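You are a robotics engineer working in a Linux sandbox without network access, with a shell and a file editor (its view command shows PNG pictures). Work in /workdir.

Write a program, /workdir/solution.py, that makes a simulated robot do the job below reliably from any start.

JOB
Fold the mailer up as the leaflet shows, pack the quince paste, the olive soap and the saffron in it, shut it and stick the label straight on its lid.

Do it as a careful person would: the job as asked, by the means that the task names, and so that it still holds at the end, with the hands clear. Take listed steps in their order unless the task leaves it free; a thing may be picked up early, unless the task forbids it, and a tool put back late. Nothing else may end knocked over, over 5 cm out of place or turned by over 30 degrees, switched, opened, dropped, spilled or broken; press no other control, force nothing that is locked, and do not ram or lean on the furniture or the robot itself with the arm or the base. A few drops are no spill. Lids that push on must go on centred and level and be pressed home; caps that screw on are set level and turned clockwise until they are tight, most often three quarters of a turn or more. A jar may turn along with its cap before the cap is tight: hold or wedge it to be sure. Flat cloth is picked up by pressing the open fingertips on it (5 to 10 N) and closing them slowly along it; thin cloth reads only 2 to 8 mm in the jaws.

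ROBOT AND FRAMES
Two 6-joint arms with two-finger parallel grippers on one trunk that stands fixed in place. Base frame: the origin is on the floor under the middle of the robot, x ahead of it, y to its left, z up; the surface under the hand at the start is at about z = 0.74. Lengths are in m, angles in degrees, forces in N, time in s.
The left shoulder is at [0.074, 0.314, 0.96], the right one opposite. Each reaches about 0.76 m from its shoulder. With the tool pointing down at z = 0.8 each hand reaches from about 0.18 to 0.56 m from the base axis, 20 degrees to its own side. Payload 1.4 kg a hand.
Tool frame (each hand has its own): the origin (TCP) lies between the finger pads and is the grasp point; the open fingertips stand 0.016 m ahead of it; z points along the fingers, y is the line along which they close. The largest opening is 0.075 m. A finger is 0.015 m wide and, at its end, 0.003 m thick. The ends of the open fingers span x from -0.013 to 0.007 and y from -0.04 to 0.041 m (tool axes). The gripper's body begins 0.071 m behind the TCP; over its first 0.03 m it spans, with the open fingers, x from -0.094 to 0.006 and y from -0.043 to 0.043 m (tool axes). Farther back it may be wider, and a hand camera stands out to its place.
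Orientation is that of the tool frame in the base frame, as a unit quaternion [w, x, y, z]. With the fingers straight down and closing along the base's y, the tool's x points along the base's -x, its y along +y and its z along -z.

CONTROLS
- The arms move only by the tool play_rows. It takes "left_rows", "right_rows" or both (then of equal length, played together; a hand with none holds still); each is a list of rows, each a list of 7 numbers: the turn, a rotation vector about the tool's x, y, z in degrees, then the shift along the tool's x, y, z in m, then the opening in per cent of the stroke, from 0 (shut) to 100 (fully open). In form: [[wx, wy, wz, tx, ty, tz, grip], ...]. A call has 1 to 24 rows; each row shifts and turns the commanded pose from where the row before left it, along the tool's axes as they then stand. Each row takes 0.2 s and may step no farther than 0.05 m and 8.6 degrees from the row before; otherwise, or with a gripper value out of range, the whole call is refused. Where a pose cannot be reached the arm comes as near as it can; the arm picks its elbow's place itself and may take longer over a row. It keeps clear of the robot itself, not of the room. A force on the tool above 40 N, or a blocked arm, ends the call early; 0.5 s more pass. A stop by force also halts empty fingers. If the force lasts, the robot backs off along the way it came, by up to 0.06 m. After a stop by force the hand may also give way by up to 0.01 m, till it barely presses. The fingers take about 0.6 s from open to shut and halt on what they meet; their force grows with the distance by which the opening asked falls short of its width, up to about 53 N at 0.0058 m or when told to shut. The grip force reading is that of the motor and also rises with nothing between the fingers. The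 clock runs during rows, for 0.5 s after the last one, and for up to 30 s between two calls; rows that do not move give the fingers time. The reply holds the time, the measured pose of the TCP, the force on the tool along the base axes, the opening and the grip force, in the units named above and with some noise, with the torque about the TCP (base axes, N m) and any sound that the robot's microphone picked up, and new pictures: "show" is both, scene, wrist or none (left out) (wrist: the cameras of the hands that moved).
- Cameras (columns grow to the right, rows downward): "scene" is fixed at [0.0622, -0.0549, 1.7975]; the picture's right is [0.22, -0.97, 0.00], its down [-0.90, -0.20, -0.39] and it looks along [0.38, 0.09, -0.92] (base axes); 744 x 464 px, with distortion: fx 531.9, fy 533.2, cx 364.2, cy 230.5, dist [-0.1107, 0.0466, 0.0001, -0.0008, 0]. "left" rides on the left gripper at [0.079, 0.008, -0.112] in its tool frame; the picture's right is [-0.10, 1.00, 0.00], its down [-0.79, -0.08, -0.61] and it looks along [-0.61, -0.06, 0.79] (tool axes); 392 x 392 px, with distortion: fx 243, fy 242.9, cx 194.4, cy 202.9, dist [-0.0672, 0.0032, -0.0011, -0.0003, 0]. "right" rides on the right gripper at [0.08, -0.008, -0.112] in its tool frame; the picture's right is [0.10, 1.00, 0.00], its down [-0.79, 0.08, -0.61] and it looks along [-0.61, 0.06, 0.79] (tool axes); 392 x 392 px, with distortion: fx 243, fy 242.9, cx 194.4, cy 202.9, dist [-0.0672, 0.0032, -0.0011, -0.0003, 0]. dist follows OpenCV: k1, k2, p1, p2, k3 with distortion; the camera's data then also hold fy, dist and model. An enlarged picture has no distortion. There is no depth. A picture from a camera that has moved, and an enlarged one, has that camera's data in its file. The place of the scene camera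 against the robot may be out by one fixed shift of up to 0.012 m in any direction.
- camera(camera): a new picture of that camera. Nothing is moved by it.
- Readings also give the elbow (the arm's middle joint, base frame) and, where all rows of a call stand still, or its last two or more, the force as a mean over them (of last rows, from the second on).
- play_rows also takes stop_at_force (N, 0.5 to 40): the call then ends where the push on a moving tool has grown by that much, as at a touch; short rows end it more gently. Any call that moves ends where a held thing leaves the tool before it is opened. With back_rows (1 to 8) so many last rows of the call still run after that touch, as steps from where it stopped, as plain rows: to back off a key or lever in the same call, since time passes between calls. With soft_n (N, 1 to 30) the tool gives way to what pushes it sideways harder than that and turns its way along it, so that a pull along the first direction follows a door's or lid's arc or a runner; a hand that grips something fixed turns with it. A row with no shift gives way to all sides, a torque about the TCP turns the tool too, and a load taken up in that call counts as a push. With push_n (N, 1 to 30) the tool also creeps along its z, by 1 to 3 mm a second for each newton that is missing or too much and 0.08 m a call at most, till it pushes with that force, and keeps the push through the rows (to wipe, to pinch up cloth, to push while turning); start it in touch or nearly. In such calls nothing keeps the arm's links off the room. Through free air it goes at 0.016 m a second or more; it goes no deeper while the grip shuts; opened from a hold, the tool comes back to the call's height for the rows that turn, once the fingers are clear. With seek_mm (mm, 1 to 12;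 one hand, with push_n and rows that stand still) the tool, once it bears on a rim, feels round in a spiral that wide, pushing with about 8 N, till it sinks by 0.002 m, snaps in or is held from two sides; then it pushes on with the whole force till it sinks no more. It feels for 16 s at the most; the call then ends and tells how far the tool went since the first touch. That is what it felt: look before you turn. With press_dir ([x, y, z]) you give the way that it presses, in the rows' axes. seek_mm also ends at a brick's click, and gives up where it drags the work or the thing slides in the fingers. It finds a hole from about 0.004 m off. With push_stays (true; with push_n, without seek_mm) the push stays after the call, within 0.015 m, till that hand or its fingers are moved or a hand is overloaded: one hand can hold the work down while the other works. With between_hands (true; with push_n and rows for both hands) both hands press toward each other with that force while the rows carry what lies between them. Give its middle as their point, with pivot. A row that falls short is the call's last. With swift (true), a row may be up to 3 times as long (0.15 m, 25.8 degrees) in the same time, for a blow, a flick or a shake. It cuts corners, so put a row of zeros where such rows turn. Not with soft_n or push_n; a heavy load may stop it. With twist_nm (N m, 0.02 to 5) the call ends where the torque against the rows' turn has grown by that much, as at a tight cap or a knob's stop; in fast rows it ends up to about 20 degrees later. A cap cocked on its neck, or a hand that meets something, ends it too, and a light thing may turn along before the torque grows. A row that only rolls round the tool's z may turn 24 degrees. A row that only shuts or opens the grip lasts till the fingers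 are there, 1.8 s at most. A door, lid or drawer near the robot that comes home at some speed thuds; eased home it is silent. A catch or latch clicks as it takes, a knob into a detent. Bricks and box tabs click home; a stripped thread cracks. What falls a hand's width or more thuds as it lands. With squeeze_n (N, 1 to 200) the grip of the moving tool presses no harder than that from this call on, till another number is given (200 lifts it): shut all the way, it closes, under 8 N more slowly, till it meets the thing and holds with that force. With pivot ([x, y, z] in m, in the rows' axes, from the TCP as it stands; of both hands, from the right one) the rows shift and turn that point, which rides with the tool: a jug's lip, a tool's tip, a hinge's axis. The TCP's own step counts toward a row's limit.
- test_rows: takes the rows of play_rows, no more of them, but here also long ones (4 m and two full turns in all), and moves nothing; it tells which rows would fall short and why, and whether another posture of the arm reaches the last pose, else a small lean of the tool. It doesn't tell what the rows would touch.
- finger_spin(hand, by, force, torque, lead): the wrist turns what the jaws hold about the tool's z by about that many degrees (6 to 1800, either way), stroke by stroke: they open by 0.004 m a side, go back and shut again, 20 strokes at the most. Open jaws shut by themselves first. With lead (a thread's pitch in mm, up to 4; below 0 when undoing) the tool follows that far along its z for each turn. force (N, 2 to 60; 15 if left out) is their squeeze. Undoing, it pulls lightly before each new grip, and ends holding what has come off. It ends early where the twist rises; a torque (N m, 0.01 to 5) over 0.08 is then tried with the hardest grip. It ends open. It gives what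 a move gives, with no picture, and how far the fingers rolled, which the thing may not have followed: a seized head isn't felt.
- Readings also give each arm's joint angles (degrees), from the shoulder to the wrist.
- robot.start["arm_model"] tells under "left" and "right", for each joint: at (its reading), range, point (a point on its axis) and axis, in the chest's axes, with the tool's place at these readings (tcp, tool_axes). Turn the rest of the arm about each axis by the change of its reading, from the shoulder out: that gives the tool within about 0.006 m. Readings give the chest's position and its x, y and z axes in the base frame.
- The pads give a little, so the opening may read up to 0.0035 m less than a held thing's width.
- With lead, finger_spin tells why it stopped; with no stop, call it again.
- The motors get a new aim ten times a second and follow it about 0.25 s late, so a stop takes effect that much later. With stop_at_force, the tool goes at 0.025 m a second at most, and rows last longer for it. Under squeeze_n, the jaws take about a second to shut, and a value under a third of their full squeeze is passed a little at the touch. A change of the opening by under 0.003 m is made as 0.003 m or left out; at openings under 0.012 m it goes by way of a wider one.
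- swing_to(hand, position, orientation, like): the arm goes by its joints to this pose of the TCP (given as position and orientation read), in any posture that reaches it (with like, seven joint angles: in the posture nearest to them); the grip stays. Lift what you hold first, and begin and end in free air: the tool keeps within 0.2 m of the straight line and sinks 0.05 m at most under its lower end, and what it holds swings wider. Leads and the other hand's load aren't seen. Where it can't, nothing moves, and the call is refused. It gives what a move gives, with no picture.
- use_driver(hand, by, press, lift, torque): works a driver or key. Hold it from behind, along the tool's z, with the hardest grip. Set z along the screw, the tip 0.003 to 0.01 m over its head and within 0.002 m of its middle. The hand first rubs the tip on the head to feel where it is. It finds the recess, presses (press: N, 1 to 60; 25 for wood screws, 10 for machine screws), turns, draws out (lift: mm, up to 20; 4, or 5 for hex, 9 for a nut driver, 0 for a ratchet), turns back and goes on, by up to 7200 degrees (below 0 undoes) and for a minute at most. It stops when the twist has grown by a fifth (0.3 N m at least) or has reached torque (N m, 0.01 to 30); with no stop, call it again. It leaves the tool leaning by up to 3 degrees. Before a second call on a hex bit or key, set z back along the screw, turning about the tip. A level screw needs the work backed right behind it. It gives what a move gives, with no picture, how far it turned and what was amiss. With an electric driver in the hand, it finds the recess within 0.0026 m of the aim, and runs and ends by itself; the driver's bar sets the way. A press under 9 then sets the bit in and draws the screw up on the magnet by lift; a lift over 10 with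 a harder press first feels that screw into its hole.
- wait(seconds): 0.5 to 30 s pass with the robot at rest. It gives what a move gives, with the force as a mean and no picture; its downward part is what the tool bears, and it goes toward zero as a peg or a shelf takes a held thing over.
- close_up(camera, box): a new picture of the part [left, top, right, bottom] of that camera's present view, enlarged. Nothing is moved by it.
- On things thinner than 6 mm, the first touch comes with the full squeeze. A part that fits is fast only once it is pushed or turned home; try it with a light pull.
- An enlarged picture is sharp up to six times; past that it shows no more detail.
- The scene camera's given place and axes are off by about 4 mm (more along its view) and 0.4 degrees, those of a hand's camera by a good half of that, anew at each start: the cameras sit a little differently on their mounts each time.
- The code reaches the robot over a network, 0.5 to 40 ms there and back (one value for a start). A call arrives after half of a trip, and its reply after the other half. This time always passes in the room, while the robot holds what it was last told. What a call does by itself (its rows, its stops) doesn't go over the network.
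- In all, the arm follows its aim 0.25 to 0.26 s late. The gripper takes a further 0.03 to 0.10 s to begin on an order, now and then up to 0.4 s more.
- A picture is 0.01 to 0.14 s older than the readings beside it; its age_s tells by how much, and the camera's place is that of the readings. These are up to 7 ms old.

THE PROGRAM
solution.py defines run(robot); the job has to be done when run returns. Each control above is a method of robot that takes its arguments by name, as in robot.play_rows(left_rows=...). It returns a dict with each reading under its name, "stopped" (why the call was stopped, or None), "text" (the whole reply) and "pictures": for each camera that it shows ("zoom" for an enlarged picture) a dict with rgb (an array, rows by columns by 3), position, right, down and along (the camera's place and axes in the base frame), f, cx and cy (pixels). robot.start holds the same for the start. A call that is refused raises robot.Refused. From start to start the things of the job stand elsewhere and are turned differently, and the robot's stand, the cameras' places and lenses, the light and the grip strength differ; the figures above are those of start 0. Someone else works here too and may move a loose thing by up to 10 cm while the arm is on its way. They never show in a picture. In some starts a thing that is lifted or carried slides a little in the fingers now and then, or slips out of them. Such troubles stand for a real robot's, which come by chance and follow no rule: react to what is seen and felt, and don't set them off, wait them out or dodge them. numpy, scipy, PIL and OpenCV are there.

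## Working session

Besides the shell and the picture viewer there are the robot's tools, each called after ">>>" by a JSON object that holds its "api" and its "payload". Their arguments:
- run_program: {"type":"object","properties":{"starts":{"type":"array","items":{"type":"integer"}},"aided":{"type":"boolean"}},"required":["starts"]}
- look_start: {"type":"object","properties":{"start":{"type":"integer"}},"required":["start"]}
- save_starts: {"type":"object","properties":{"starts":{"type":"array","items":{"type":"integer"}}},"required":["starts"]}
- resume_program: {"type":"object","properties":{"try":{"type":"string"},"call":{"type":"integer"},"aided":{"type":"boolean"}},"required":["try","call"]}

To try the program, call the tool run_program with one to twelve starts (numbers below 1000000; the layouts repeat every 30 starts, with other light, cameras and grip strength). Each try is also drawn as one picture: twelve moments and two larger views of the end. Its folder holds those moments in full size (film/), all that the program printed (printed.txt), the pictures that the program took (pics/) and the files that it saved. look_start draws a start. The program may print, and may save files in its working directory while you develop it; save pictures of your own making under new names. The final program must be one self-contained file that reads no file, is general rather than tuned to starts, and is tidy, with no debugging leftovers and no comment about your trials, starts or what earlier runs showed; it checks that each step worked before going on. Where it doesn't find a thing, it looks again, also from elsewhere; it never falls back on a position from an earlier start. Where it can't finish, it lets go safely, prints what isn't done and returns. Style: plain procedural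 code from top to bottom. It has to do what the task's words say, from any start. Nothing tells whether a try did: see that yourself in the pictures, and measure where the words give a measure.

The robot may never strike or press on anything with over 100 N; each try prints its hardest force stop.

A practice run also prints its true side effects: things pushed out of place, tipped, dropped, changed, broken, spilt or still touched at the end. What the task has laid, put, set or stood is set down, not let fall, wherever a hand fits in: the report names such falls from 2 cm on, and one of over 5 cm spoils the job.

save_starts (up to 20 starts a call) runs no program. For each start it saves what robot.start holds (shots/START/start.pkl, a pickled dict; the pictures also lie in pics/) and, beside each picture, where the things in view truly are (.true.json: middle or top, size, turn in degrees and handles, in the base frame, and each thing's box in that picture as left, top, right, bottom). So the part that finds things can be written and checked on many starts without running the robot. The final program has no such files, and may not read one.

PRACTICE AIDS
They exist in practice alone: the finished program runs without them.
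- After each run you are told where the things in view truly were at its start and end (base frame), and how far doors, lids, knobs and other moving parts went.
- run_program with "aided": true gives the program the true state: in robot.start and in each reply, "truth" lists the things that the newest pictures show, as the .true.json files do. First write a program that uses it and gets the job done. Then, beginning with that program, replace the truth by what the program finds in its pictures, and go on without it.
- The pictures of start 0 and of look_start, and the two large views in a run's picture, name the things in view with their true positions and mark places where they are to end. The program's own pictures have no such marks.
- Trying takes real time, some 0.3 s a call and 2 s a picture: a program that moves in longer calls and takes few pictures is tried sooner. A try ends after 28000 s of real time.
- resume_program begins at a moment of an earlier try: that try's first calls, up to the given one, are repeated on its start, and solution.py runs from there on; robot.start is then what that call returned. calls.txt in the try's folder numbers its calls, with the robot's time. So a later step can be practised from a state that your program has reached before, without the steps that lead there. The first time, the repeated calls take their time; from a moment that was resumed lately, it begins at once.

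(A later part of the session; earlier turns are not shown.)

```bash
cd /workdir && cat src/7_close.py
```

```text
# ---------------------------------------------------------------- packing and shutting

LID_HINGE = np.array([0.053, 0.065])
LID_LENGTH = 0.1047


def pack_cartons():
    """The quince paste pushes the soap over to the left, and the saffron pushes both."""
    hand_over("right", level(0.40, 0.12, -112), x=0.045, wall=90)
    let_go()
    park()
    for name, xs in zip(CARTONS, ((-0.032, -0.032, -0.032), (0.026, 0.026, 0.006), (0.048, 0.056, 0.044))):
        if not inside(name):
            S["things"].update({"mailer": (S["M"], (0.19, 0.115, 0.066)),
                                "lid": (S["M"] @ shift(0.075 * Y), (0.28, 0.04, 0.23))})
            pack(name, xs)


def lid_frame(panel, **angles):
    """Where the flat blank's frame lies for the lid or a flap of it, the back wall being upright."""
    return S["M"] @ panel_frames({**S["angles"], "back": 91, **angles})[panel]


def wing_axes(hand):
    s, (c, d) = SIGN[hand], cos_sin(50)
    return tool_axes([-s * d, -c, 0], s * X)


def break_wing(hand):
    """Pinches a wing and rolls it in: while its crease is whole, a push would rather bend the lid."""
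    wing = f"{hand} wing"

    def grip(angle):
        return lid_frame(wing, **{wing: angle}) @ frame(wing_axes(hand), [0.114 * SIGN[hand], 0.17, 0])
    start = S["angles"][wing]
    fly(hand, backed(grip(start), 0.06), gap=0.036)
    go(hand, grip(start), step=0.02)
    go(hand, grip(start), gap=0.0, squeeze_n=200, hold=1)
    require(opening(hand) > 0.001, f"the {wing} is not between the fingers")
    go(hand, [grip(angle) for angle in np.linspace(start, 72, 7)[1:]], turn=6, hold=3)
    go(hand, [grip(55), grip(38)], turn=7)
    go(hand, [(grip(38), NO_FORCE, 0.03)] * 2 + [backed(grip(38), 0.055)], step=0.02)


def push_wing(hand):
    """Pushes a wing in with one finger and squeezes it flat on the lid, so that it springs back to square."""
    s, held, lid, R = SIGN[hand], aimed(OTHER[hand]), lid_frame("lid"), wing_axes(hand)

    def tip(angle, gap, force=0.0):
        (c, d), radius = cos_sin(angle), np.interp(angle, [60, 110], [0.034, 0.042])
        depth = radius * d + np.interp(angle, [0, 20, 50, 90, 140], [-0.005, 0.004, 0.002, 0.001, 0.004])
        point = [s * (0.0865 + radius * c + 0.0015 * d), np.interp(angle, [40, 80], [0.166, 0.176]), depth - gap / 2]
        return lid @ frame(R, point), S["M"][:3, :3].T @ lid[:3, :3] @ [-s * force * d, 0, force * c], gap
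    if S["angles"][f"{hand} wing"] < 25:
        break_wing(hand)
    start = tip(0, 0.03)[0]
    fly(hand, shifted(backed(start, 0.03), [0.01 * s, 0, 0.02]), gap=0.03)
    go(hand, start, (held, -16 * UP), step=0.02)
    go(hand, [tip(25, 0.045), tip(45, 0.06, 0.8), tip(58, 0.07, 1.4),
              *(tip(angle, 0.07, 2) for angle in (72, 85, 100, 115, 130))], feel=hand)
    go(hand, [tip(140, 0.056, 1.5), (lid @ frame(R, [0.046 * s, 0.178, 0.005]), -s * X, 0.0)], step=0.003, hold=3,
       squeeze_n=200)
    pause(3)
    go(hand, [tip(140, 0.056)] + [tip(angle, 0.07) for angle in (120, 100, 80)])
    go(hand, shifted(backed(aimed(hand), 0.04), [0.02 * s, 0, 0.02]), (held, -8 * UP), step=0.03)
    fly(hand, standby(hand), hold=1)


def fold_wings():
    for hand, goal, grip in (("left", level(0.41, 0.07, -78), dict(x=0.045)),
                             ("right", level(0.41, 0.10, -98), dict(x=0.04, lean=1.1, height=0.045))):
        if S["angles"].get(f"{hand} wing", 0) < 86:
            hand_over(OTHER[hand], goal, wall=89.5, **grip)
            see()
            fold(f"{hand} wing", 98, 86, lambda: push_wing(hand), tries=2)


def on_tuck(lid, tuck, x=0.04, radius=0.038):
    """The right hand's pose that pinches the tuck flap from its right corner."""
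    c, d = cos_sin(42)
    return lid_frame("tuck", lid=lid, tuck=tuck) @ frame(tool_axes([-d, -c, 0], X), [x, 0.2237 + radius, 0])


def bend_tuck():
    """Pinches the tuck flap and rolls it in past square; the right hand keeps it there."""
    lid, tuck = S["angles"]["lid"], S["angles"]["tuck"] + 3
    start = on_tuck(lid, tuck)
    fly("right", backed(start, 0.07), gap=0.052)
    go("right", start, step=0.02)
    go("right", start, gap=0.0, squeeze_n=200, hold=1)
    require(opening("right") > 0.001, "the tuck flap is not between the fingers")
    go("right", [(on_tuck(np.interp(t, [0, 0.7], [lid, -21]), tuck + t * (108 - tuck)),
                  min(3 * t, 1) * (2 * Y - 6 * UP)) for t in np.linspace(0, 1, 13)[1:]], step=0.01, turn=6)


def ridge_axes(lid):
    return leaning(-1, 45, np.interp(lid, [-20, 0, 25, 50, 62, 80, 90], [10, 7, -6, -22, -25, 0, 5]), 0)


def astride_ridge(lid, tuck, radius, force, extra=0.0):
    """The left jaws over the ridge of lid and tuck flap: one finger on the flap at this radius, one behind the lid."""
    m, n, R = np.array(cos_sin(lid)), np.array(cos_sin(lid + tuck)), ridge_axes(lid)
    p = LID_HINGE + LID_LENGTH * np.array([-m[1], m[0]]) + radius * np.array([-n[1], n[0]]) + CARD / 2 * n
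    gap = min(((LID_HINGE - p) @ m + CARD / 2) / abs(R[1:, 1] @ m) + extra, STROKE)
    return finger(S["M"] @ frame(R, [-0.012, *p]), 0.006, -np.sign(R[1, 1]) * gap / 2), np.array([0, *force]), gap


def on_lid(lid, force, gap=0.044):
    """The left hand's rear finger on the lid near the ridge."""
    m, R = np.array(cos_sin(lid)), ridge_axes(lid)
    p = LID_HINGE + (LID_LENGTH - 0.033) * np.array([-m[1], m[0]]) + CARD / 2 * m
    return finger(S["M"] @ frame(R, [-0.012, *p]), 0.006, np.sign(R[1, 1]) * gap / 2), -force * UP, gap


def take_over_tuck():
    """The left jaws come down over the ridge and keep the flap bent, and the right hand leaves."""
    first = astride_ridge(-17, 106, 0.047, (0, 0), 0.016)
    fly("left", [S["M"] @ frame(leaning(-1, 40, -12, 0), [-0.1, -0.02, 0.2]), shifted(first[0], [-0.03, 0, 0.025])],
        gap=0.068)
    go("left", [first, astride_ridge(-17, 110, 0.047, (0.2, -4), 0.008)])
    go("right", aimed("right"))
    go("right", aimed("right"), gap=0.012, hold=1)
    go("right", [on_tuck(-21, 105, 0.05, 0.07), on_tuck(-21, 95, 0.08, 0.085)], step=0.015)
    fly("right", standby("right"))


def lower_lid():
    """Swings the lid down till the tuck flap is inside the front wall."""
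    go("left", [astride_ridge(*key) for key in (
        (-10, 114, 0.047, (0.5, -4.8), 0.002), (0, 114, 0.047, (0.6, -4.6)), (12, 114, 0.047, (0.6, -4.5)),
        (25, 114, 0.047, (1, -4.5)), (38, 114, 0.047, (1.2, -4.2)), (50, 114, 0.047, (1.5, -4)),
        (56, 114, 0.046, (1.5, -4)), (63, 114, 0.044, (1.5, -4.2)))], step=0.005, hold=1)
    go("left", [on_lid(72, 4.5), on_lid(80, 4.5), on_lid(90, 5)], step=0.004)


def press_lid():
    """Presses the lid home; while it stops short, it is worked to either side in turn."""
    home, _, gap = on_lid(90, 0)
    for sideways in (0, 3, -3, 4, -4, 5, -5, 5, -5):
        go("left", [(home, -4 * UP, gap), (home, sideways * X - 10 * UP, gap)], hold=5)
        if pose("left")[2, 3] < home[2, 3] + 0.003:
            break
        go("left", [(home, -2 * UP, gap), raised(home, 0.016)])
    go("left", [aimed("left"), raised(home, 0.02), shifted(home, [0, -0.02, 0.09])])


def shut_lid():
    if S["angles"]["lid"] > 70:
        fly("left", shifted(on_lid(75, 0)[0], [0, -0.02, 0.06]), gap=0.044)
        go("left", on_lid(75, 0))
    else:
        if S["held"] and S["held"][0] == "left":
            carry(level(0.41, 0.10, -90))
        else:
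            hand_over("left", level(0.41, 0.10, -90), x=0.04, lean=1.1, wall=89.5, height=0.045)
        see()
        bend_tuck()
        let_go()
        take_over_tuck()
        lower_lid()
    press_lid()
    stand_by()
    S["angles"]["tuck"] = 88
    see({"lid": 88})
    require(S["angles"]["lid"] > 86, "the lid doesn't stay shut")


# ---------------------------------------------------------------- the label

LABEL_PLACE = np.array([0.017, 0.0, 0.064])


def label_grip(pitch, turn):
    """The hand's pose on the label's free end, in the label's frame; it is pitched, then turned in the jaws' plane."""
    return frame(rot(X, -pitch) @ rot(UP, turn) @ tool_axes(Y, X), [0, -0.029, 0.003])


def laying(turn, slope, pitch, height=0.0):
    """The hand's pose with the label's far end over its place on the lid and its near end raised by the slope."""
    far = LABEL_PLACE + [0, 0.042, height]
    return S["M"] @ frame(label_grip(pitch, turn)[:3, :3], far + rot(X, -slope) @ (-0.071 * Y))


def label_near(L, least):
    """The label's pose if the scene camera shows that share of it near L, else None."""
    seen = fit_thing("label", scene_of(apply(L, corners(SIZES["label"])), 0.04), L, least)
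    return seen and seen[0]


def take_label():
    """Pinches the end that overhangs the feeder and peels the label off; returns the hand's turn on it."""
    L = find("label")
    grips = [(pitch, turn) for pitch in (30, 40, 50) for turn in (-15, 0, -25, 15)]

    def awkwardness(grip):
        way = [L @ shift([0, -back, up]) @ label_grip(*grip)
               for back, up in ((0.02, 0.1), (0.03, 0.03), (0, 0), (0, 0.11))]
        miss = max(best_joints("right", T)[1] for T in (*way, laying(grip[1], 8, 30)))
        return max(miss, 0.5), not fits("right", way[2], 0.03, but=["label", "feeder"])
    pitch, turn = min(grips, key=awkwardness)

    def moved(back, up):
        return L @ shift([0, -back, up]) @ label_grip(pitch, turn)
    fly("right", [moved(0.02, 0.1), moved(0.03, 0.03)], gap=0.034)
    go("right", [moved(0.022, 0), moved(0, 0)], step=0.01, hold=1)
    go("right", moved(0, 0), gap=0.0, squeeze_n=15, hold=2)
    go("right", [moved(-0.003, 0.012), moved(-0.008, 0.03), moved(-0.01, 0.055)], step=0.004)
    go("right", moved(0, 0.11), step=0.015)
    fly("right", laying(turn, 30, 30, 0.05))
    require(label_near(L, 0.75) is None, "the label stays on its feeder")
    return turn


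def lay_label(turn):
    """Lays the label down from its far end on; the left hand keeps it there while the right slides off the glue."""
    go("right", laying(turn, 30, 30, 0.015), hold=3)
    drooping = hinge(-0.029 * Y, X, -4)
    due = S["M"] @ shift(LABEL_PLACE + [0, 0.042, 0.015]) @ hinge(0 * X, X, -30) @ shift(-0.042 * Y) @ drooping
    seen, mend = label_near(due, 0.55), np.eye(4)
    if seen is not None:
        flat = level(*due[:2, 3], yaw_of(due))
        error = np.linalg.inv(flat) @ seen
        mend = flat @ level(-error[0, 3], 0, -yaw_of(error), 0) @ np.linalg.inv(flat)
    go("right", mend @ laying(turn, 30, 30, 0.008), hold=1)
    go("right", [mend @ laying(turn, slope, max(slope, 26)) for slope in (30, 20, 12, 8)], step=0.004, hold=1)
    press("left", LABEL_PLACE + 0.016 * Y, [0.6, -0.25, -0.8], 7, (0, 0, 0.04), camera=0.3 * Y - X)
    end = aimed("right")
    go("right", end, gap=0.006, hold=2)
    go("right", [shifted(end, [0, -0.016, 0.002]), shifted(end, [0, -0.026, 0.004])], step=0.004)
    unpress("left", (-0.05, 0.02, 0.04))
    go("right", [shifted(end, [0.01, -0.028, 0.025]), shifted(end, [0.1, -0.01, 0.06])], step=0.02)
    fly("right", parked("right"))


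def press_label():
    """Dabs the label down along its whole length."""
    def over(y, height):
        return finger(at(LABEL_PLACE + [0, y, height], [0.05, 0.25, -1], -Y), x=0.006)
    fly("left", over(0.012, 0.02), gap=0.03)
    for y in (0.012, -0.001, -0.013, -0.025, -0.037, 0.025, 0.037):
        dab = [(over(y, -0.001), -8 * UP)] * 3
        go("left", [over(y, 0.008), over(y, 0.002), over(y, 0), *dab, over(y, 0), over(y, 0.008)], step=0.012)
    go("left", over(0, 0.05), step=0.02)
    park()


def stick_label():
    place = S["M"] @ shift(LABEL_PLACE)
    park()
    if label_near(place, 0.6) is None:
        lay_label(take_label())
    press_label()
    seen = label_near(place, 0.6)
    if seen is None:
        fly("left", standby("left"), hold=1)
        seen, _ = fit_thing("label", snapshot("left"), place, 0.6) or (None, None)
        park()
    require(seen is not None, "the label is not on the lid")
    require(apart(seen, place)[1] < 6, "the label is askew")
```

```bash
cd /workdir && cat runs/105_start67/printed.txt | cut -c1-250 | tail -20; echo; cut -c1-260 runs/105_start67/log.txt | grep -v "^\.\.\." | tail -90
```

```text
== 0 survey @0 0s real 0s cpu 1s
.sight(left) @4-20 23s 3 views miss[1.5 1.8 0.7] err[ 0.3 -1.3  1.   1.8  0.  -3.5] [ 6. -2. -2.]
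.sight(right) @20-36 44s 3 views miss[1.3 1.2 1. ] err[-1.  -1.2  1.  -2.3  0.5  0. ] [-19.   9.   2.]
== 1 clear_table @36 44s real 42s cpu 3s
.find(label) @36-38 44s (487,-229,-95.4) off[-2.4,1.5,0.4]
.find(olive soap) @38-46 49s (272,499,161.6) off[3.1,-1.2,0.4]
.find(quince paste) @46-48 49s (292,398,36.9) off[-2.2,-0.7,0.7]
.find(saffron) @48-50 49s (308,-181,161.3) off[-1.9,-0.9,0.1]
.pick(quince paste,left,0,5,0) @53-69 63s True (294,401,36.2) in box[-150.0,-281.3,179.0] z0.861 t0
.find(olive soap) @81-91 77s (271,499,161.6) off[4.2,-0.2,0.4]
.find(quince paste) @91-93 77s (378,487,31.0) off[-5.9,-0.4,-0.2]
.find(saffron) @93-95 77s (308,-181,162.6) off[-1.9,-0.8,1.3]
== 2 lay_out @95 77s real 88s cpu 5s
.drag((335,80,-94.8)) @98-108 94s M(345,103,-115.8) t0 mine[15.4,7.2,-27.0] 
.drag((335,60,-67.2)) @110-120 111s M(336,72,-71.8) t0 mine[-26.8,17.0,-43.5] 
.drag((380,80,-23.1)) @122-132 129s M(367,87,-31.8) t0 mine[-18.4,-29.1,-39.3] 
.drag((395,80,0.0)) @134-144 147s M(397,91,-5.8) t0 mine[-27.9,-8.1,-25.8] 
.sight(left) @146-162 166s 6 views miss[2.9 1.1 1.1 2.8 1.2 2.1] err[-0.3 -1.3  1.9  1.1 -0.3 -4.1] [ 7. -4.  2.]
.sight(right) @162-178 187s 6 views miss[1.7 1.1 0.9 1.6 2.1 1.2] err[-1.  -0.7  0.3 -2.1  0.4  0.1] [-21.   7.   1.]
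== 3 lift_flaps @178 187s real 207s cpu 12s
.break_crease(front,-0.045,0.0643) @178-196 208s M(397,90,-5.8) t0 mine[0.5,0.3,0.9] fr24
.see @201 lrs [0.5,0.3,0.9]->[-1.7,0.1,0.9] m0.01 *fr19/24
.break_crease(tuck,0.0,0.0589) @201-219 235s M(395,87,-5.8) t0 mine[-0.9,3.2,0.9] fr24 tu4
.see @224 lrs [-0.9,3.2,0.9]->[-1.8,0.7,0.7] m0.01 *tu-2/4
.break_crease(tuck,0.0,0.0589) @224-242 261s M(396,90,-5.8) t0 mine[-1.5,-2.3,0.7] fr24 tu27
.see @247 lrs [-1.5,-2.3,0.7]->[-1.2,0.5,0.9] m0.01 *tu28/27
== 4 fold_back_wall @247 264s real 301s cpu 27s
.raise_back() @247-265 292s M(395,90,-5.8) t0 mine[-0.2,0.5,0.9] ba44 fr24 tu16
.crease_back() @265-294 326s M(394,85,-7.8) t0 mine[-0.9,5.5,2.9] ba93 fr24 LBE-38 li-12 RBE-38 tu14
.see @299 lrs [-0.9,5.5,2.9]->[-0.8,0.6,0.9] m0.01 *ba101/93 *li-26/-12 *tu28/14 *LBE-38/-38 *RBE-41/-38
== 5 fold_front_wall @299 329s real 384s cpu 32s
.push_front_wall() @299-322 365s M(394,85,-6.8) t0 mine[-0.8,0.6,-0.1] ba90 fr89 LBE-38 LFE-34 li-12 RBE-38 RFE-34 tu14
.see @327 lrs [-0.8,0.6,-0.1]->[0.9,-0.9,0.1] m0.02 ba98/90 li-27/-12 *fr90/89 tu21/14
== 6 turn_to_robot @327 368s real 427s cpu 37s
.pinch(left,0.045,0.35) @327-333 377s M(394,84,-6.8) t0 mine[0.8,0.1,0.1] ba90 fr89 LBE-38 LFE-34 li-12 RBE-38 RFE-34 tu14
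.carry((420,150,-98.0)) @333-335 382s M(421,149,-97.8) t0 mine[-0.7,-1.7,0.1] ba90 fr88 LBE-38 LFE-34 li-12 RBE-38 RFE-34 tu14
== 7 fold_right_side @335 382s real 443s cpu 37s
..see @348 lrs [-0.4,-3.7,0.1]->[0.5,-1.8,0.7] m0.01 li-20/-12
..pinch(left) @348-354 404s M(422,149,-97.8) t0 mine[0.4,-0.9,0.7] ba88 fr84 LBE-38 LFE-34 li-12 RBE-38 RFE-34 tu14
..carry((420,150,-98.0)) @354-356 407s M(420,152,-98.8) t0 mine[2.7,-2.3,0.6] ba88 fr88 LBE-38 LFE-34 li-12 RBE-38 RFE-34 tu14
.hand_over(left,(420,150,-98.0)) @335-356 407s M(420,152,-98.8) t0 mine[2.7,-2.3,0.6] ba88 fr88 LBE-38 LFE-34 li-12 RBE-38 RFE-34 tu14
.see @359 rs [2.7,-2.3,0.6]->[0.7,-1.7,1.0] m0.01 *RBE-35/-38 *RFE-36/-34
.push_ear(right,back) @359-392 437s M(420,152,-98.8) t0 mine[0.7,-1.7,1.0] ba80 fr88 LBE-38 LFE-34 li-12 RBE84 RFE-34 tu14
.see @395 rs [0.4,-1.7,1.0]->[1.4,-1.3,1.0] m0.01 tu22/14 *RBE81/84
.push_ear(right,front) @395-426 465s M(420,152,-98.8) t0 mine[1.4,-1.3,1.0] ba80 fr88 LBE-37 LFE-34 li-12 RBE84 RFE80 tu14
.see @429 rs [0.3,-1.5,1.1]->[0.3,-1.7,0.9] m0.01 *RFE81/80
.stand_back_wall_up(right) @429-435 477s M(420,151,-98.8) t0 mine[0.3,-1.7,0.9] ba91 fr88 LBE-37 LFE-34 li-12 RBE84 RFE80 tu14
.roll_side(right) @435-463 498s M(406,133,-97.8) t0 mine[-11.3,5.0,0.6] ba85 fr89 LBE-37 LFE-32 li-12 RBE84 RFE84 tu14
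.latch_side(right) @463-542 TROUBLE the right side's tabs don't click M(406,137,-96.8) t0 mine[-7.2,5.6,-0.4] ba85 fr89 LBE-37 LFE-32 li-12 RBE72 RFE80 tu14
FAIL the right side's tabs don't click ['fold_right_side:1811', 'fold_side:1804', 'latch_side:1791'] @542
PRINT Trouble: the right side's tabs don't click.
.withdraw() @543-559 599s M(406,137,-96.8) t0 mine[-7.2,5.6,-0.4] ba85 fr89 LBE-37 LFE-32 li-12 RBE72 RFE80 tu14
.see @566 lrs [-7.2,5.6,-0.4]->[1.1,-0.9,0.3] m0.01 *ba84/85 *li-11/-12 *fr88/89 *tu13/14 *LBE-32/-37 *RBE74/72 *LFE-32/-32 *RFE84/80 *RO-2/0 *RT-67/0 *RI71/0
..see @573 lrs [1.1,-0.9,0.3]->[1.2,-0.6,0.4] m0.01 LBE-30/-37 RT-67/0 RI67/0
..pinch(left) @573-579 626s M(406,137,-96.8) t0 mine[1.2,-0.6,0.4] ba85 fr88 LBE-37 LFE-32 li-12 RBE72 RFE80 tu14
..carry((420,150,-98.0)) @579-581 630s M(421,152,-98.8) t0 mine[1.5,-1.3,0.8] ba85 fr88 LBE-36 LFE-32 li-12 RBE72 RFE80 tu14
.hand_over(left,(420,150,-98.0)) @566-581 630s M(421,152,-98.8) t0 mine[1.5,-1.3,0.8] ba85 fr88 LBE-36 LFE-32 li-12 RBE72 RFE80 tu14
.see @584 rs [1.5,-1.3,0.8]->[1.9,-1.9,1.2] m0.01 *RBE72/72 LFE-23/-32 *RFE80/80 RT-64/0 RI60/0
.stand_back_wall_up(right) @584-590 641s M(421,152,-98.8) t0 mine[1.9,-1.9,1.2] ba90 fr88 LBE-36 LFE-32 li-12 RBE72 RFE80 tu14
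.roll_side(right) @590-618 662s M(426,159,-97.8) t0 mine[5.0,-2.1,0.3] ba82 fr88 LBE-36 LFE-34 li-12 RBE90 RFE90 RI79 RO90 RT71 tu14
.latch_side(right) @618-697 TROUBLE the right side's tabs don't click M(426,158,-97.8) t0 mine[4.0,-2.2,0.3] ba82 fr88 LBE-36 LFE-34 li-12 RBE84 RFE85 RI72 RO52 RT39 tu14
FAIL the right side's tabs don't click ['fold_right_side:1811', 'fold_side:1804', 'latch_side:1791'] @697
PRINT Trouble: the right side's tabs don't click.
.withdraw() @698-714 768s M(426,158,-97.8) t0 mine[4.0,-2.2,0.3] ba82 fr88 LBE-36 LFE-34 li-12 RBE84 RFE85 RI72 RO52 RT39 tu14
.see @721 lrs [4.0,-2.2,0.3]->[-0.5,-2.1,-0.1] m0.01 *ba81/82 *li-10/-12 *fr87/88 *tu12/14 *LBE-37/-36 *RBE74/84 *LFE-34/-34 *RFE90/85 *RO52/51 *RT48/39 *RI61/72
..see @728 lrs [-0.5,-2.1,-0.1]->[-1.4,-1.9,-0.2] m0.01 RFE99/85 RT50/39 RI60/72
..pinch(left) @728-734 795s M(426,158,-97.8) t0 mine[-1.4,-1.9,-0.2] ba82 fr87 LBE-36 LFE-34 li-12 RBE84 RFE84 RI72 RO51 RT39 tu14
..carry((420,150,-98.0)) @734-736 799s M(419,149,-97.8) t0 mine[-1.4,-2.5,-0.2] ba82 fr88 LBE-32 LFE-34 li-12 RBE84 RFE85 RI72 RO51 RT39 tu14
.hand_over(left,(420,150,-98.0)) @721-736 799s M(419,149,-97.8) t0 mine[-1.4,-2.5,-0.2] ba82 fr88 LBE-32 LFE-34 li-12 RBE84 RFE85 RI72 RO51 RT39 tu14
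.stand_back_wall_up(right) @736-742 806s M(419,149,-97.8) t0 mine[-1.4,-2.5,-0.2] ba91 fr88 LBE-32 LFE-34 li-12 RBE87 RFE85 RI71 RO51 RT39 tu14
.roll_side(right) @742-758 818s M(432,162,-93.8) t9 mine[12.6,-15.7,-4.7] ba87 fr88 LBE-32 LFE-37 LO8 li-12 RBE88 RFE89 RI123 RO66 RT-7 RW132 tu14
.latch_side(right) @758-837 TROUBLE the right side's tabs don't click M(407,41,-105.8) t39 mine[-107.5,-20.9,7.3] ba82 fr93 LBE-20 LFE-32 LO18 LT8 li-12 RBE67 RFE84 RI121 RO-13 RT4 RW87 tu14
FAIL the right side's tabs don't click ['fold_right_side:1811', 'fold_side:1804', 'latch_side:1791'] @837
PRINT Trouble: the right side's tabs don't click.
.withdraw() @838-854 919s M(417,114,-101.8) t0 mine[-35.4,-8.2,3.3] ba83 fr90 LBE-28 LFE-46 LO7 li9 RBE67 RFE80 RI76 RO8 RW87 tu18
TROUBLE gave up []
== end @859 922s real 1449s cpu 79s M(417,114,-101.8) t0 mine[-35.4,-8.2,3.3] ba83 fr90 LBE-28 LFE-46 LO7 li9 RBE67 RFE80 RI76 RO8 RW87 tu18
```

```bash
cd /workdir && cat src/6_fold.py
```

```text
# ---------------------------------------------------------------- laying the blank out

WORK_PLACES = [level(x, y, 0) for x in (0.41, 0.395) for y in (0.10, 0.08, 0.12)]
MOST_TURN = 48
ROOM = cv2.distanceTransform(1 - blank_mask(0, 0.4, 0.002), cv2.DIST_L2, 5) * 0.002
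FINGERS = np.array([(x, y, -d) for d in np.arange(0, 0.07, 0.002) for x in np.linspace(0.006, -0.008 - 0.67 * d, 5)
                    for y in np.array([-1, 1]) * np.interp(d, [0, 0.03, 0.07], [0.003, 0.007, 0.022])])


def room_round(M, obstacles):
    """How near the flat blank at M comes to the obstacles."""
    cells = apply(np.linalg.inv(M), obstacles)[:, 1::-1] / 0.002 + 200
    return ROOM[tuple(np.int32(np.clip(cells, 0, 400)).T)].min()


def next_place(home, obstacles):
    """Where one stroke should take the blank: on towards home, and clear of the obstacles."""
    def cost(goal):
        lack = sum(max(margin - room_round(M, obstacles), 0) for M in between(S["M"], goal, 5))
        distance, angle = apart(goal, home)
        return 4 * lack + distance * np.interp(angle, [10, 40], [1, 0.4]) + 0.003 * angle
    margin = np.clip(room_round(home, obstacles) - 0.002, 0.002, 0.02)
    yaw = yaw_of(S["M"])
    turns = np.clip(-yaw, -MOST_TURN, MOST_TURN) * np.array([1, 0.6, 0.3, 0])
    goals = [level(x, y, yaw + turn) for x in np.arange(0.32, 0.48, 0.015) for y in np.arange(0.0, 0.21, 0.02)
             for turn in turns]
    return min((goal for goal in goals if apart(S["M"], goal)[0] < 0.13), key=cost)


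def drag(goal, force=8):
    """Slides and turns the blank with a fingertip of each hand pressed on it; as they slip, they turn farther."""
    start, turn = S["M"], np.clip(1.5 * yaw_of(np.linalg.inv(S["M"]) @ goal), -MOST_TURN, MOST_TURN)
    goal = level(*goal[:2, 3], yaw_of(start) + turn)
    ahead, down, ways = np.clip(0.38 - min(start[0, 3], goal[0, 3]), 0, 0.05), [], []
    for hand in HANDS:
        spot = start[:3, :3].T @ rot(UP, 12 - turn / 2) @ [ahead, -0.095 * SIGN[hand], CARD / 2]
        points = np.array([apply(M, spot) for M in [start, *between(start, goal, 8)]])
        out = (points - shoulder(hand)) * [1, 1, 0]
        lean = max(0.1, 3 * (np.linalg.norm(out, axis=1).max() - 0.44))
        R = tool_axes(lean * unit(out.mean(0)) + 0.1 * SIGN[hand] * Y - UP, -X)
        down.append(resting(frame(R, points[0])))
        ways.append([(resting(frame(R, b)), force * (0.55 * start[:3, :3].T @ unit(b - a) - UP))
                     for a, b in zip(points, points[1:])])
    fly("left", *(raised(T, 0.04) for T in down), gap=0.0)
    go("left", *([T, (T, -force * UP)] for T in down))
    go("left", *ways, step=0.012, hold=2)
    go("left", *([aimed(hand), raised(aimed(hand), 0.04)] for hand in HANDS), step=0.02)
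    park()


def lies_near(M, distance, angle):
    return np.all(np.less(apart(S["M"], M), (distance, angle)))


def lay_out():
    """Brings the blank to the work place, its lid to the left, and refines the arms' calibration there."""
    obstacles = np.vstack([find_leaflet(), *(rim(*thing) for thing in S["things"].values())])
    home = min(WORK_PLACES, key=lambda M: apart(M, WORK_PLACES[0])[0] - 4 * min(room_round(M, obstacles), 0.014))
    find_blank()
    for _ in range(14):
        goal = next_place(home, obstacles)
        if lies_near(home, 0.015, 7) or lies_near(goal, 0.015, 7):
            break
        drag(goal)
        if find_blank() and lies_near(home, 0.03, 10):
            break
    require(lies_near(home, 0.03, 10), "the blank can't be brought to the work place")
    for hand in HANDS:
        sight(hand, VIEWS[3:])


# ---------------------------------------------------------------- the front and back walls

def press(hand, spot, pointing, force, via=(0, -0.02, 0.06), camera=-X):
    """Holds the card down with the shut fingers."""
    T = resting(at(spot, pointing, camera))
    fly(hand, shifted(T, via), gap=0.0)
    go(hand, [raised(T, 0.01), T, (raised(T, -0.001), -force * UP)], step=0.015)


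def clear_of_body(hand, x):
    """This place across the blank, or one farther out if the blank lies so near that the arm would meet the robot."""
    return x + np.clip(0.395 + S[hand]["errors"][6] - S["M"][0, 3], 0, 0.04)


def unpress(hand, via=(0, -0.02, 0.07)):
    T = aimed(hand)
    go(hand, [T, raised(T, 0.012), shifted(T, via)], step=0.025)


def against(name, angles, spot, R):
    """The pose in which the shut fingers just touch the panel's outer face at spot, and the way into that face."""
    F = panel_frames({**S["angles"], **angles})[name]
    points = FINGERS @ (F[:3, :3].T @ R).T + [*spot, 0]
    depth = max(p[2] for p in points if within(name, p)) + CARD / 2
    return S["M"] @ frame(R, apply(F, [*spot, -depth])), F[:3, 2]


def sweep(name, spot, keys, axes, step=8):
    """A way that pushes a panel round its crease; each key is its angle, the force and what `axes` takes."""
    keys, way = np.array(keys, float), []
    for a, b in zip(keys, keys[1:]):
        for angle, force, *attitude in np.linspace(a, b, int(abs(b[0] - a[0]) / step) + 2)[bool(way):]:
            T, inward = against(name, {name: angle}, spot, axes(*attitude))
            way.append((T, force * inward))
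    return way


def break_crease(name, along, length, hand="left", angle=55):
    """Lifts a flat flap: one finger pins its crease, the other grips its edge, and the hand rolls over."""
    _, point, axis, _ = PANELS[name]
    out, crease = np.cross(UP, axis), point + along * X
    pointing, arm = -UP - 0.05 * out, S[hand]
    inner = -np.sign(tool_axes(pointing, -X)[:, 1] @ out)

    def astride(gap, height):
        return finger(at(crease + (gap / 2 - 0.0005) * out + height * UP, pointing, -X), x=-0.001)

    def rolled(degrees):
        load = np.interp(degrees, [20, 45], [1, 0.55]) * (-22 * UP - out)
        return turned(astride(length, 0), crease - 0.002 * out, axis, degrees), load
    wide = min(length + 0.011, STROKE)
    fly(hand, astride(wide - 0.007, 0.03), gap=wide)
    arm["contact"] = np.array([-0.001, 0, 0])
    low = astride(wide - 0.007, 0)
    go(hand, [raised(low, 0.007), raised(low, 0.003), low, (low, -UP), (low, -12 * UP)])
    arm["contact"] = np.array([-0.001, inner * length / 4, 0])
    go(hand, (astride(length, 0), -14 * UP), gap=0.0, squeeze_n=8, hold=2)
    go(hand, rolled(0), squeeze_n=12, hold=2)
    arm["contact"] = np.array([-0.001, inner * (length / 2 + 0.002), 0])
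    go(hand, [rolled(b) for b in (0, 3, 6, 9, 12, 14)])
    go(hand, [rolled(b) for b in (14, 14, 17, 20, 23, 26, 30, *np.linspace(35, angle, 4))], squeeze_n=18, hold=3)
    go(hand, turned(astride(length + 0.008, 0.003), crease, axis, angle), gap=STROKE, squeeze_n=200, hold=1)
    arm["contact"] = np.zeros(3)
    fly(hand, turned(astride(length + 0.008, 0.06), crease, axis, angle / 2))
    stand_by()


def fold(name, usual, least, action, tries=3):
    """Repeats the action till the crease is seen to rest at the least angle; `usual` is where it is looked for."""
    for _ in range(tries):
        if S["angles"].setdefault(name, 0) < least:
            action()
            see({name: usual})
    require(S["angles"][name] >= least, f"the {name} doesn't stay folded")


def lift_flaps():
    """Leaves the front wall and the tuck flap standing off the table, so that a finger can get under them."""
    fold("front", 22, 15, lambda: break_crease("front", -0.045, 0.0643), tries=5)
    fold("tuck", 20, 14, lambda: break_crease("tuck", 0.0, 0.0589), tries=5)


def behind_back(radius, angle, force, inward=0.0, steep=0.55):
    """The left fingers at this radius and angle from the back wall's crease, pushing round it."""
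    r = rot(X, angle) @ Y
    return at([0.02, 0.054, 0] + radius * r, [0.4, -0.75, -steep], -X), force * np.cross(X, r) - inward * r


def tuck_grip(back, tuck, radius=0.033, lid=0.0):
    """The left hand's pose that pinches the tuck flap from its free edge."""
    F = panel_frames({"back": back, "lid": lid, "tuck": tuck})["tuck"]
    return S["M"] @ F @ frame(tool_axes([0.5, -0.87, 0], -X), [-0.015, 0.2237 + radius, 0])


def pinch_tuck():
    back, lid, tuck = (S["angles"].get(name, 0.0) for name in ("back", "lid", "tuck"))
    end = tuck_grip(back, 30, lid=lid)
    way = [frame(end[:3, :3], tuck_grip(back, tuck, radius, lid)[:3, 3]) for radius in (0.095, 0.07, 0.052)]
    fly("left", raised(way[0], 0.015), gap=0.026)
    go("left", [way[0], way[1], (way[2], NO_FORCE, 0.026), (end, NO_FORCE, 0.018)], hold=1)
    go("left", end, gap=0.0, squeeze_n=200, hold=1)
    require(opening("left") > 0.001, "the tuck flap is not between the fingers")


def raise_back():
    """Draws the tuck flap up and pulls the lid taut by it, so that only the back wall's crease gives."""
    def drawn(angle, pull=0.0, bend=0.0, gap=0.0):
        r = rot(X, angle) @ Y
        return tuck_grip(angle, np.interp(angle, [0, 60], [30, 5])), pull * r + bend * np.cross(X, r), gap
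    start = max(S["angles"].get("back", 0.0) + 0.6 * S["angles"].get("lid", 0.0), 0.0)
    press("right", (-0.02, 0.022, CARD / 2), [0.05, 0.6, -0.8], 20)
    pinch_tuck()
    arc = [drawn(angle, 5, 1.7) for angle in np.linspace(start + 12, 102, 10)]
    go("left", [drawn(start, 3), drawn(start + 4, 5, 0.5), *arc], (aimed("right"), -20 * UP - 2 * Y), step=0.016,
       hold=3)
    require(opening("left") > 0.001, "the tuck flap has left the fingers")
    go("left", [drawn(90, 1, 0.7), drawn(75, 0, 0.3), drawn(55)], step=0.025)
    go("left", [drawn(55, gap=0.02)] * 2 + [backed(drawn(55)[0], 0.045)], step=0.02)
    S["angles"].update(back=52, lid=0, tuck=15)


def crease_back():
    """Bends the back wall far over, so that it springs back to upright."""
    fly("left", behind_back(0.25, 33, 0, 0, 0.4)[0], gap=0.0)
    go("left", [behind_back(0.14, 28, 0, 0, 0.3), behind_back(0.054, 36, 0, 0, 0.3)], step=0.025)
    x = clear_of_body("right", -0.04)
    if S["right"]["push"].any():
        unpress("right", (0, -0.03, 0.02))
    else:
        fly("right", at([x, -0.06, 0.09], [0.45, 0.7, -0.63], -X))
    press("right", (x, -0.03, CARD / 2), [0.45, 0.7, -0.63], 14, (0, -0.005, 0.02))
    go("left", [behind_back(0.054, 80, 2.5, 1, 0.4), behind_back(0.054, 100, 4.5, 1, 0.55),
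                *(behind_back(0.055, angle, 4.5, 1, 0.8) for angle in (115, 125, 132))])
    go("left", [behind_back(0.057, 138, 8, 1, 0.8), behind_back(0.057, 147, 16, -2, 0.9)], (aimed("right"), -6 * UP),
       step=0.004, hold=3)
    for force in (20, 24, 28):
        go("left", behind_back(0.057, 150, force, -3, 0.9), hold=5)
        if fingertip("left")[2] < 0.027:
            break
    pause(4)
    go("left", [behind_back(0.055, angle, force, 0, 0.7)
                for angle, force in ((140, 4), (125, 2), (110, 1), (95, 0), (80, 0), (70, 0))], step=0.012)
    go("left", backed(aimed("left"), 0.08), step=0.03)
    unpress("right")
    stand_by()


def fold_back_wall():
    S["angles"] = {"back": 0, "lid": 0, **S["angles"]}
    if S["angles"]["back"] < 42:
        if S["angles"]["back"] + S["angles"]["lid"] < 8:
            lift_flaps()
        raise_back()
    crease_back()
    see({"back": 88, "lid": -12, "tuck": 15, "left back ear": -35, "right back ear": -35})
    require(S["angles"]["back"] > 65, "the back wall doesn't stay up")


def pass_the_lid():
    """Takes the left hand over the upright lid if it is behind it."""
    if fingertip("left")[1] > 0.12:
        fly("left", [at([-0.1, 0.22, 0.27], [0.5, -0.2, -0.8], -X), at([-0.1, -0.01, 0.25], [0.5, 0, -0.8], -X)])


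def push_front_wall(top=148):
    """Holds the floor down and bends the front wall far over, so that it springs back to upright."""
    def way(keys, step=8):
        return sweep("front", (0.05, -0.108), keys, lambda y, z: tool_axes([0.1, y, z], -X), step)
    start, steep, flat = S["angles"]["front"], (0.57, -0.82), (0.75, -0.66)
    pass_the_lid()
    press("left", (-0.035, 0.018, CARD / 2), [0.4, 0.08, -0.85], 22)
    rising = way([(start, 0, *steep), (start + 20, 3.5, *steep), (max(70, start + 30), 4.5, *steep),
                  (133, 4.5, *flat)], 6)
    fly("right", shifted(rising[0][0], [0, -0.015, 0.05]), gap=0.0)
    go("right", [shifted(rising[0][0], -0.014 * Y), rising[0][0]], step=0.012)
    go("right", rising)
    go("right", way([(133, 4.5, *flat), (140, 9, *flat), (top, 18, *flat)], 4), (aimed("left"), -10 * UP), hold=3)
    pause(3)
    go("right", way([(top, 14, *flat), (138, 4, *flat), (100, 0, *flat), (65, 0, *flat)], 15), step=0.012)
    go("right", backed(aimed("right"), 0.07), step=0.03)
    unpress("left", (0, -0.02, 0.1))
    fly("left", at([-0.13, -0.01, 0.26], [0.5, 0, -0.8], -X), standby("right"), hold=1)


def fold_front_wall():
    S["angles"].update({"left front ear": -28, "right front ear": -28})
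    fold("front", 86, 68, push_front_wall, tries=2)


# ---------------------------------------------------------------- holding and carrying the mailer

def pinch(hand, x=0.055, lean=0.6, wall=88, height=0.036):
    """Takes hold of the front wall, which the hand will keep at the angle `wall` once the mailer is set down."""
    s = SIGN[hand]

    def grip(angle):
        on_blank = frame(tool_axes([-s * lean, 1, 0], s * X), [s * x, -0.054 - height, 0])
        return panel_frames({"front": angle})["front"] @ on_blank
    loose = grip(S["angles"]["front"])
    fly(hand, shifted(S["M"] @ loose, [0, -0.007, 0.06]), gap=0.034)
    go(hand, S["M"] @ loose, step=0.015)
    go(hand, S["M"] @ loose, gap=0.0, squeeze_n=200, hold=1)
    require(opening(hand) > 0.001, "the front wall is not between the fingers")
    S["held"], S["angles"]["front"] = (hand, loose, grip(wall)), wall


def follow():
    """Takes the mailer's pose from the hand that holds it."""
    hand, _, firm = S["held"]
    T = pose(hand)
    yaw = yaw_of(T @ np.linalg.inv(firm))
    S["M"] = level(*(T[:3, 3] - rot(UP, yaw) @ firm[:3, 3])[:2], yaw)


def carry(goal, rise=0.01):
    """Carries the mailer just clear of the table and holds it down at the goal."""
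    hand, loose, firm = S["held"]
    way = [raised(M @ loose, rise) for M in [S["M"], *between(S["M"], goal, 8)]]
    down = [raised(goal @ loose, 0.004), goal @ loose, *((goal @ firm, -force * UP) for force in (1, 4, 8))]
    go(hand, [aimed(hand), *way, *down], step=0.015, turn=6, hold=1)
    require(opening(hand) > 0.001, "the mailer has left the fingers")
    follow()


def let_go():
    hand, _, firm = S["held"]
    go(hand, S["M"] @ firm)
    go(hand, aimed(hand), gap=0.019, hold=1)
    go(hand, backed(aimed(hand), 0.06), step=0.025)
    S["held"] = None


def hand_over(hand, goal, **grip):
    """Lets the mailer go, looks where it stands, takes it with this hand and sets it down at the goal."""
    if S["held"]:
        let_go()
    stand_by()
    see()
    pinch(hand, **grip)
    carry(goal)


def turn_to_robot():
    pass_the_lid()
    pinch("left", 0.045, 0.35)
    carry(level(0.42, 0.15, -98))


# ---------------------------------------------------------------- the ears and the side walls

def leaning(s, outward, back, camera):
    """Tool axes for the mailer's side s: the hand leans outward and to the back; camera is that one's bearing."""
    mirror = np.array([s, 1, 1])
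    return tool_axes(-mirror * [*np.tan(np.radians([outward, back])), 1], mirror * (rot(UP, camera) @ X))


def push_ear(hand, wall):
    """Bends an ear far in, so that it springs back to square."""
    s, name = SIGN[hand], f"{hand} {wall} ear"
    start = S["angles"][name]
    if wall == "back":
        spot, first = (0.124 * s, 0.071), (50, -5, 272) if start < 10 else (48, -30, 250)
        keys = [(20, 2, 52, -10, 260), (45, 2.3, 48, -30, 250), (65, 2.5, 45, -38, 250), (100, 2.6, 38, -48, 250),
                (125, 2.7, 36, -50, 258), (155, 2.8, 30, -50, 268)]
    else:
        spot, first = (0.125 * s, -0.087), (34, -7, 330)
        keys = [(20, 2, *first), (65, 2.3, *first), (110, 2.3, *first), (150, 2.3, *first)]
    forth = [(start - 18, 0, *first), (start, 0, *first), *(key for key in keys if key[0] > start + 10)]
    back = [keys[-1], *((angle, 0, *attitude) for angle, _, *attitude in keys[-2::-1] if angle > 60)]
    way = sweep(name, spot, forth, lambda *attitude: leaning(s, *attitude))
    fly(hand, shifted(backed(way[0][0], 0.035), [0.01 * s, 0, 0.03]), gap=0.0)
    go(hand, way[0][0], step=0.02)
    go(hand, way, step=0.01, feel=hand)
    pause(2)
    go(hand, sweep(name, spot, back, lambda *attitude: leaning(s, *attitude), 15), step=0.015)
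    go(hand, backed(aimed(hand), 0.06), step=0.03)
    fly(hand, standby(hand), hold=1)


def fold_ears(hand):
    ears = [f"{hand} {wall} ear" for wall in ("back", "front")]
    see({ear: S["angles"][ear] for ear in ears})
    for ear in ears:
        fold(ear, 87, 66, lambda: push_ear(hand, ear.split()[1]), tries=2)


def stand_back_wall_up(hand):
    """Draws the lid forward by its wing; the back wall has to be upright for a side to close over its ear."""
    s, start = SIGN[hand], np.clip(S["angles"]["back"] + S["angles"]["lid"] / 2 - 12, 60, 72)
    way = [against(f"{hand} wing", {"back": angle, "lid": -10}, (0.127 * s, 0.178), leaning(s, 54, -18, 284))[0]
           for angle in np.linspace(start, 90, 5)]
    fly(hand, shifted(way[0], [0.035 * s, 0, 0.02]), gap=0.0)
    go(hand, way, step=0.015, hold=1)
    go(hand, [way[0], shifted(way[0], [0.035 * s, 0, 0.02])], step=0.012)


def roll_side(hand):
    """Tips the mailer to get under its side flap, pushes that up, and rolls it in over the ears with open jaws."""
    s, (holder, _, firm) = SIGN[hand], S["held"]

    def tip(x, z, lean, force=(0, 0), gap=0.0, y=-0.008):
        R = leaning(s, lean, np.interp(lean, [15, 45], [-26, -15]), np.interp(lean, [40, 48], [270, 290]))
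        T = finger(S["M"] @ frame(R, [s * x, y, z]), y=-np.sign(R[0, 1]) * s * gap / 2)
        return T, np.array([s * force[0], 0, force[1]]), gap

    def circling(centre, radius, angle, lean, force, gap=0.0, back=0.0):
        c, d = cos_sin(angle)
        return tip(centre[0] + radius * c, centre[1] + radius * d, lean, (-force * d - back, force * c), gap)

    def rolled(angle, lean, back=4):
        radius = np.interp(angle, [160, 220], [0.04, 0.046])
        gap = (0.008 - radius * cos_sin(angle)[0]) / cos_sin(lean)[0]
        return circling((0.088, 0.067), radius, angle, lean, 4, min(gap, STROKE), back)

    def tipped(angle):
        return turned(S["M"] @ firm, -0.093 * s * X, -s * Y, angle), -6 * UP
    outer, top, inner = (S["angles"].setdefault(f"{hand} {part}", 0) for part in ("outer", "top", "inner"))
    rising = [((0.093, 0), 0.104, angle, lean, 1.2, gap) for angle, lean, gap in (
        (38, 48, 0), (50, 48, 0), (62, 48, 0), (72, 47, 0.03), (82, 45, 0.06), (92, 44, STROKE))]
    over = [((0.089, 0.067), 0.04, angle, 44, force, STROKE)
            for angle, force in ((105, 2), (120, 3), (135, 3.5), (150, 4))]
    if top + inner > 70:
        rising = []
        over = [((0.089 + out, 0.067 + out / 3), 0.04, 150, 44, 0, STROKE) for out in (0.06, 0.03)] + over[-1:]
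        fly(hand, raised(circling(*over[0])[0], 0.03), gap=STROKE)
    elif outer > 28:
        fly(hand, tip(0.26, 0.04, 48)[0], gap=0.0)
        go(hand, tip(0.195, 0.025, 48), step=0.015)
    else:
        fly(hand, tip(0.24, 0.046, 48, y=-0.022)[0], gap=0.0)
        go(holder, [tipped(angle) for angle in (0, 5, 10, 16)], step=0.015, hold=1)
        go(hand, tip(0.198, 0.042, 48, y=-0.015), step=0.015)
        go(hand, [tip(0.194, 0.046, 48, (0, 0.5)), tip(0.192, 0.05, 48, (0, 1)), tip(0.19, 0.053, 48, (-0.5, 1.2)),
                  tip(0.187, 0.055, 48, (-0.5, 1.2))],
           [tipped(11), tipped(7), tipped(3), (S["M"] @ firm, s * X - 10 * UP)], step=0.003)
    follow()
    rising, over = ([circling(*key) for key in keys] for keys in (rising, over))
    go(hand, rising + over, (S["M"] @ firm, 2 * s * X - 11 * UP), step=0.006, feel=hand)
    go(hand, [rolled(*key) for key in (
        (162, 44, 1), (174, 42, 2), (186, 38, 3), (198, 31), (210, 24), (222, 16), (235, 8, 3))], step=0.005)


def clicked(side):
    """Whether a click has been heard since the rolling of this side began."""
    return S["clicks"] > S[side].get("clicks", np.inf)


def latch_side(hand):
    """Squeezes the rolled side upright, then draws it down in a light grip till its tabs click into their slots."""
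    s = SIGN[hand]

    def jaws(z, force, gap, lean=0):
        place = [s * (0.0947 - max(gap, 0.01) / 2), -0.008, z]
        return S["M"] @ frame(leaning(s, lean, -26, 270), place), -s * X * (gap > 0.015) - force * UP, gap
    go(hand, jaws(0.014, 2, 0.037), (aimed(OTHER[hand]), -12 * UP), step=0.004, hold=1, squeeze_n=200)
    pause(3)
    moves = [([jaws(0.015, -0.5, gap)], 200) for gap in np.arange(0.0305, 0.014, -0.0031)]
    for lean in (0, -8) * 5:
        moves += [([jaws(0.017, 0, 0)] * 3, 200), ([jaws(0.017, 0, 0.014)] * 2 + [jaws(0.034, 0, 0.014)], 200),
                  ([jaws(0.034, 0, 0)] * 4 + [jaws(0.034, 4, 0), jaws(0.018, 5, 0, lean)], 4)]
    for way, squeeze in moves:
        if not clicked(hand):
            go(hand, way, step=0.003, hold=1, squeeze_n=squeeze)
    free = jaws(0.02, 0, 0)[0]
    go(hand, [(free, NO_FORCE, 0.026)] * 3 + [raised(free, 0.072)], step=0.025, squeeze_n=200)
    fly(hand, standby(hand), hold=1)
    require(clicked(hand), f"the {hand} side's tabs don't click")


def fold_side(hand, goal, **grip):
    """Folds the ears of one side in and rolls the side over them, while the other hand holds the mailer at the goal."""
    if not clicked(hand):
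        hand_over(OTHER[hand], goal, **grip)
        if S["angles"].get(f"{hand} outer", 0) < 28:
            fold_ears(hand)
        stand_back_wall_up(hand)
        S[hand]["clicks"] = S["clicks"]
        roll_side(hand)
        S["angles"].update({f"{hand} outer": 52, f"{hand} top": 54, f"{hand} inner": 62})
        latch_side(hand)
    S["latched"].append(hand)
    S["angles"].update({"back": 90, "front": 90, f"{hand} front ear": 90, f"{hand} back ear": 90,
                        f"{hand} outer": 90, f"{hand} top": 80, f"{hand} inner": 99})


def fold_right_side():
    fold_side("right", level(0.42, 0.15, -98))


def fold_left_side():
    fold_side("left", level(0.42, 0.11, -86), x=0.045, wall=90)
```

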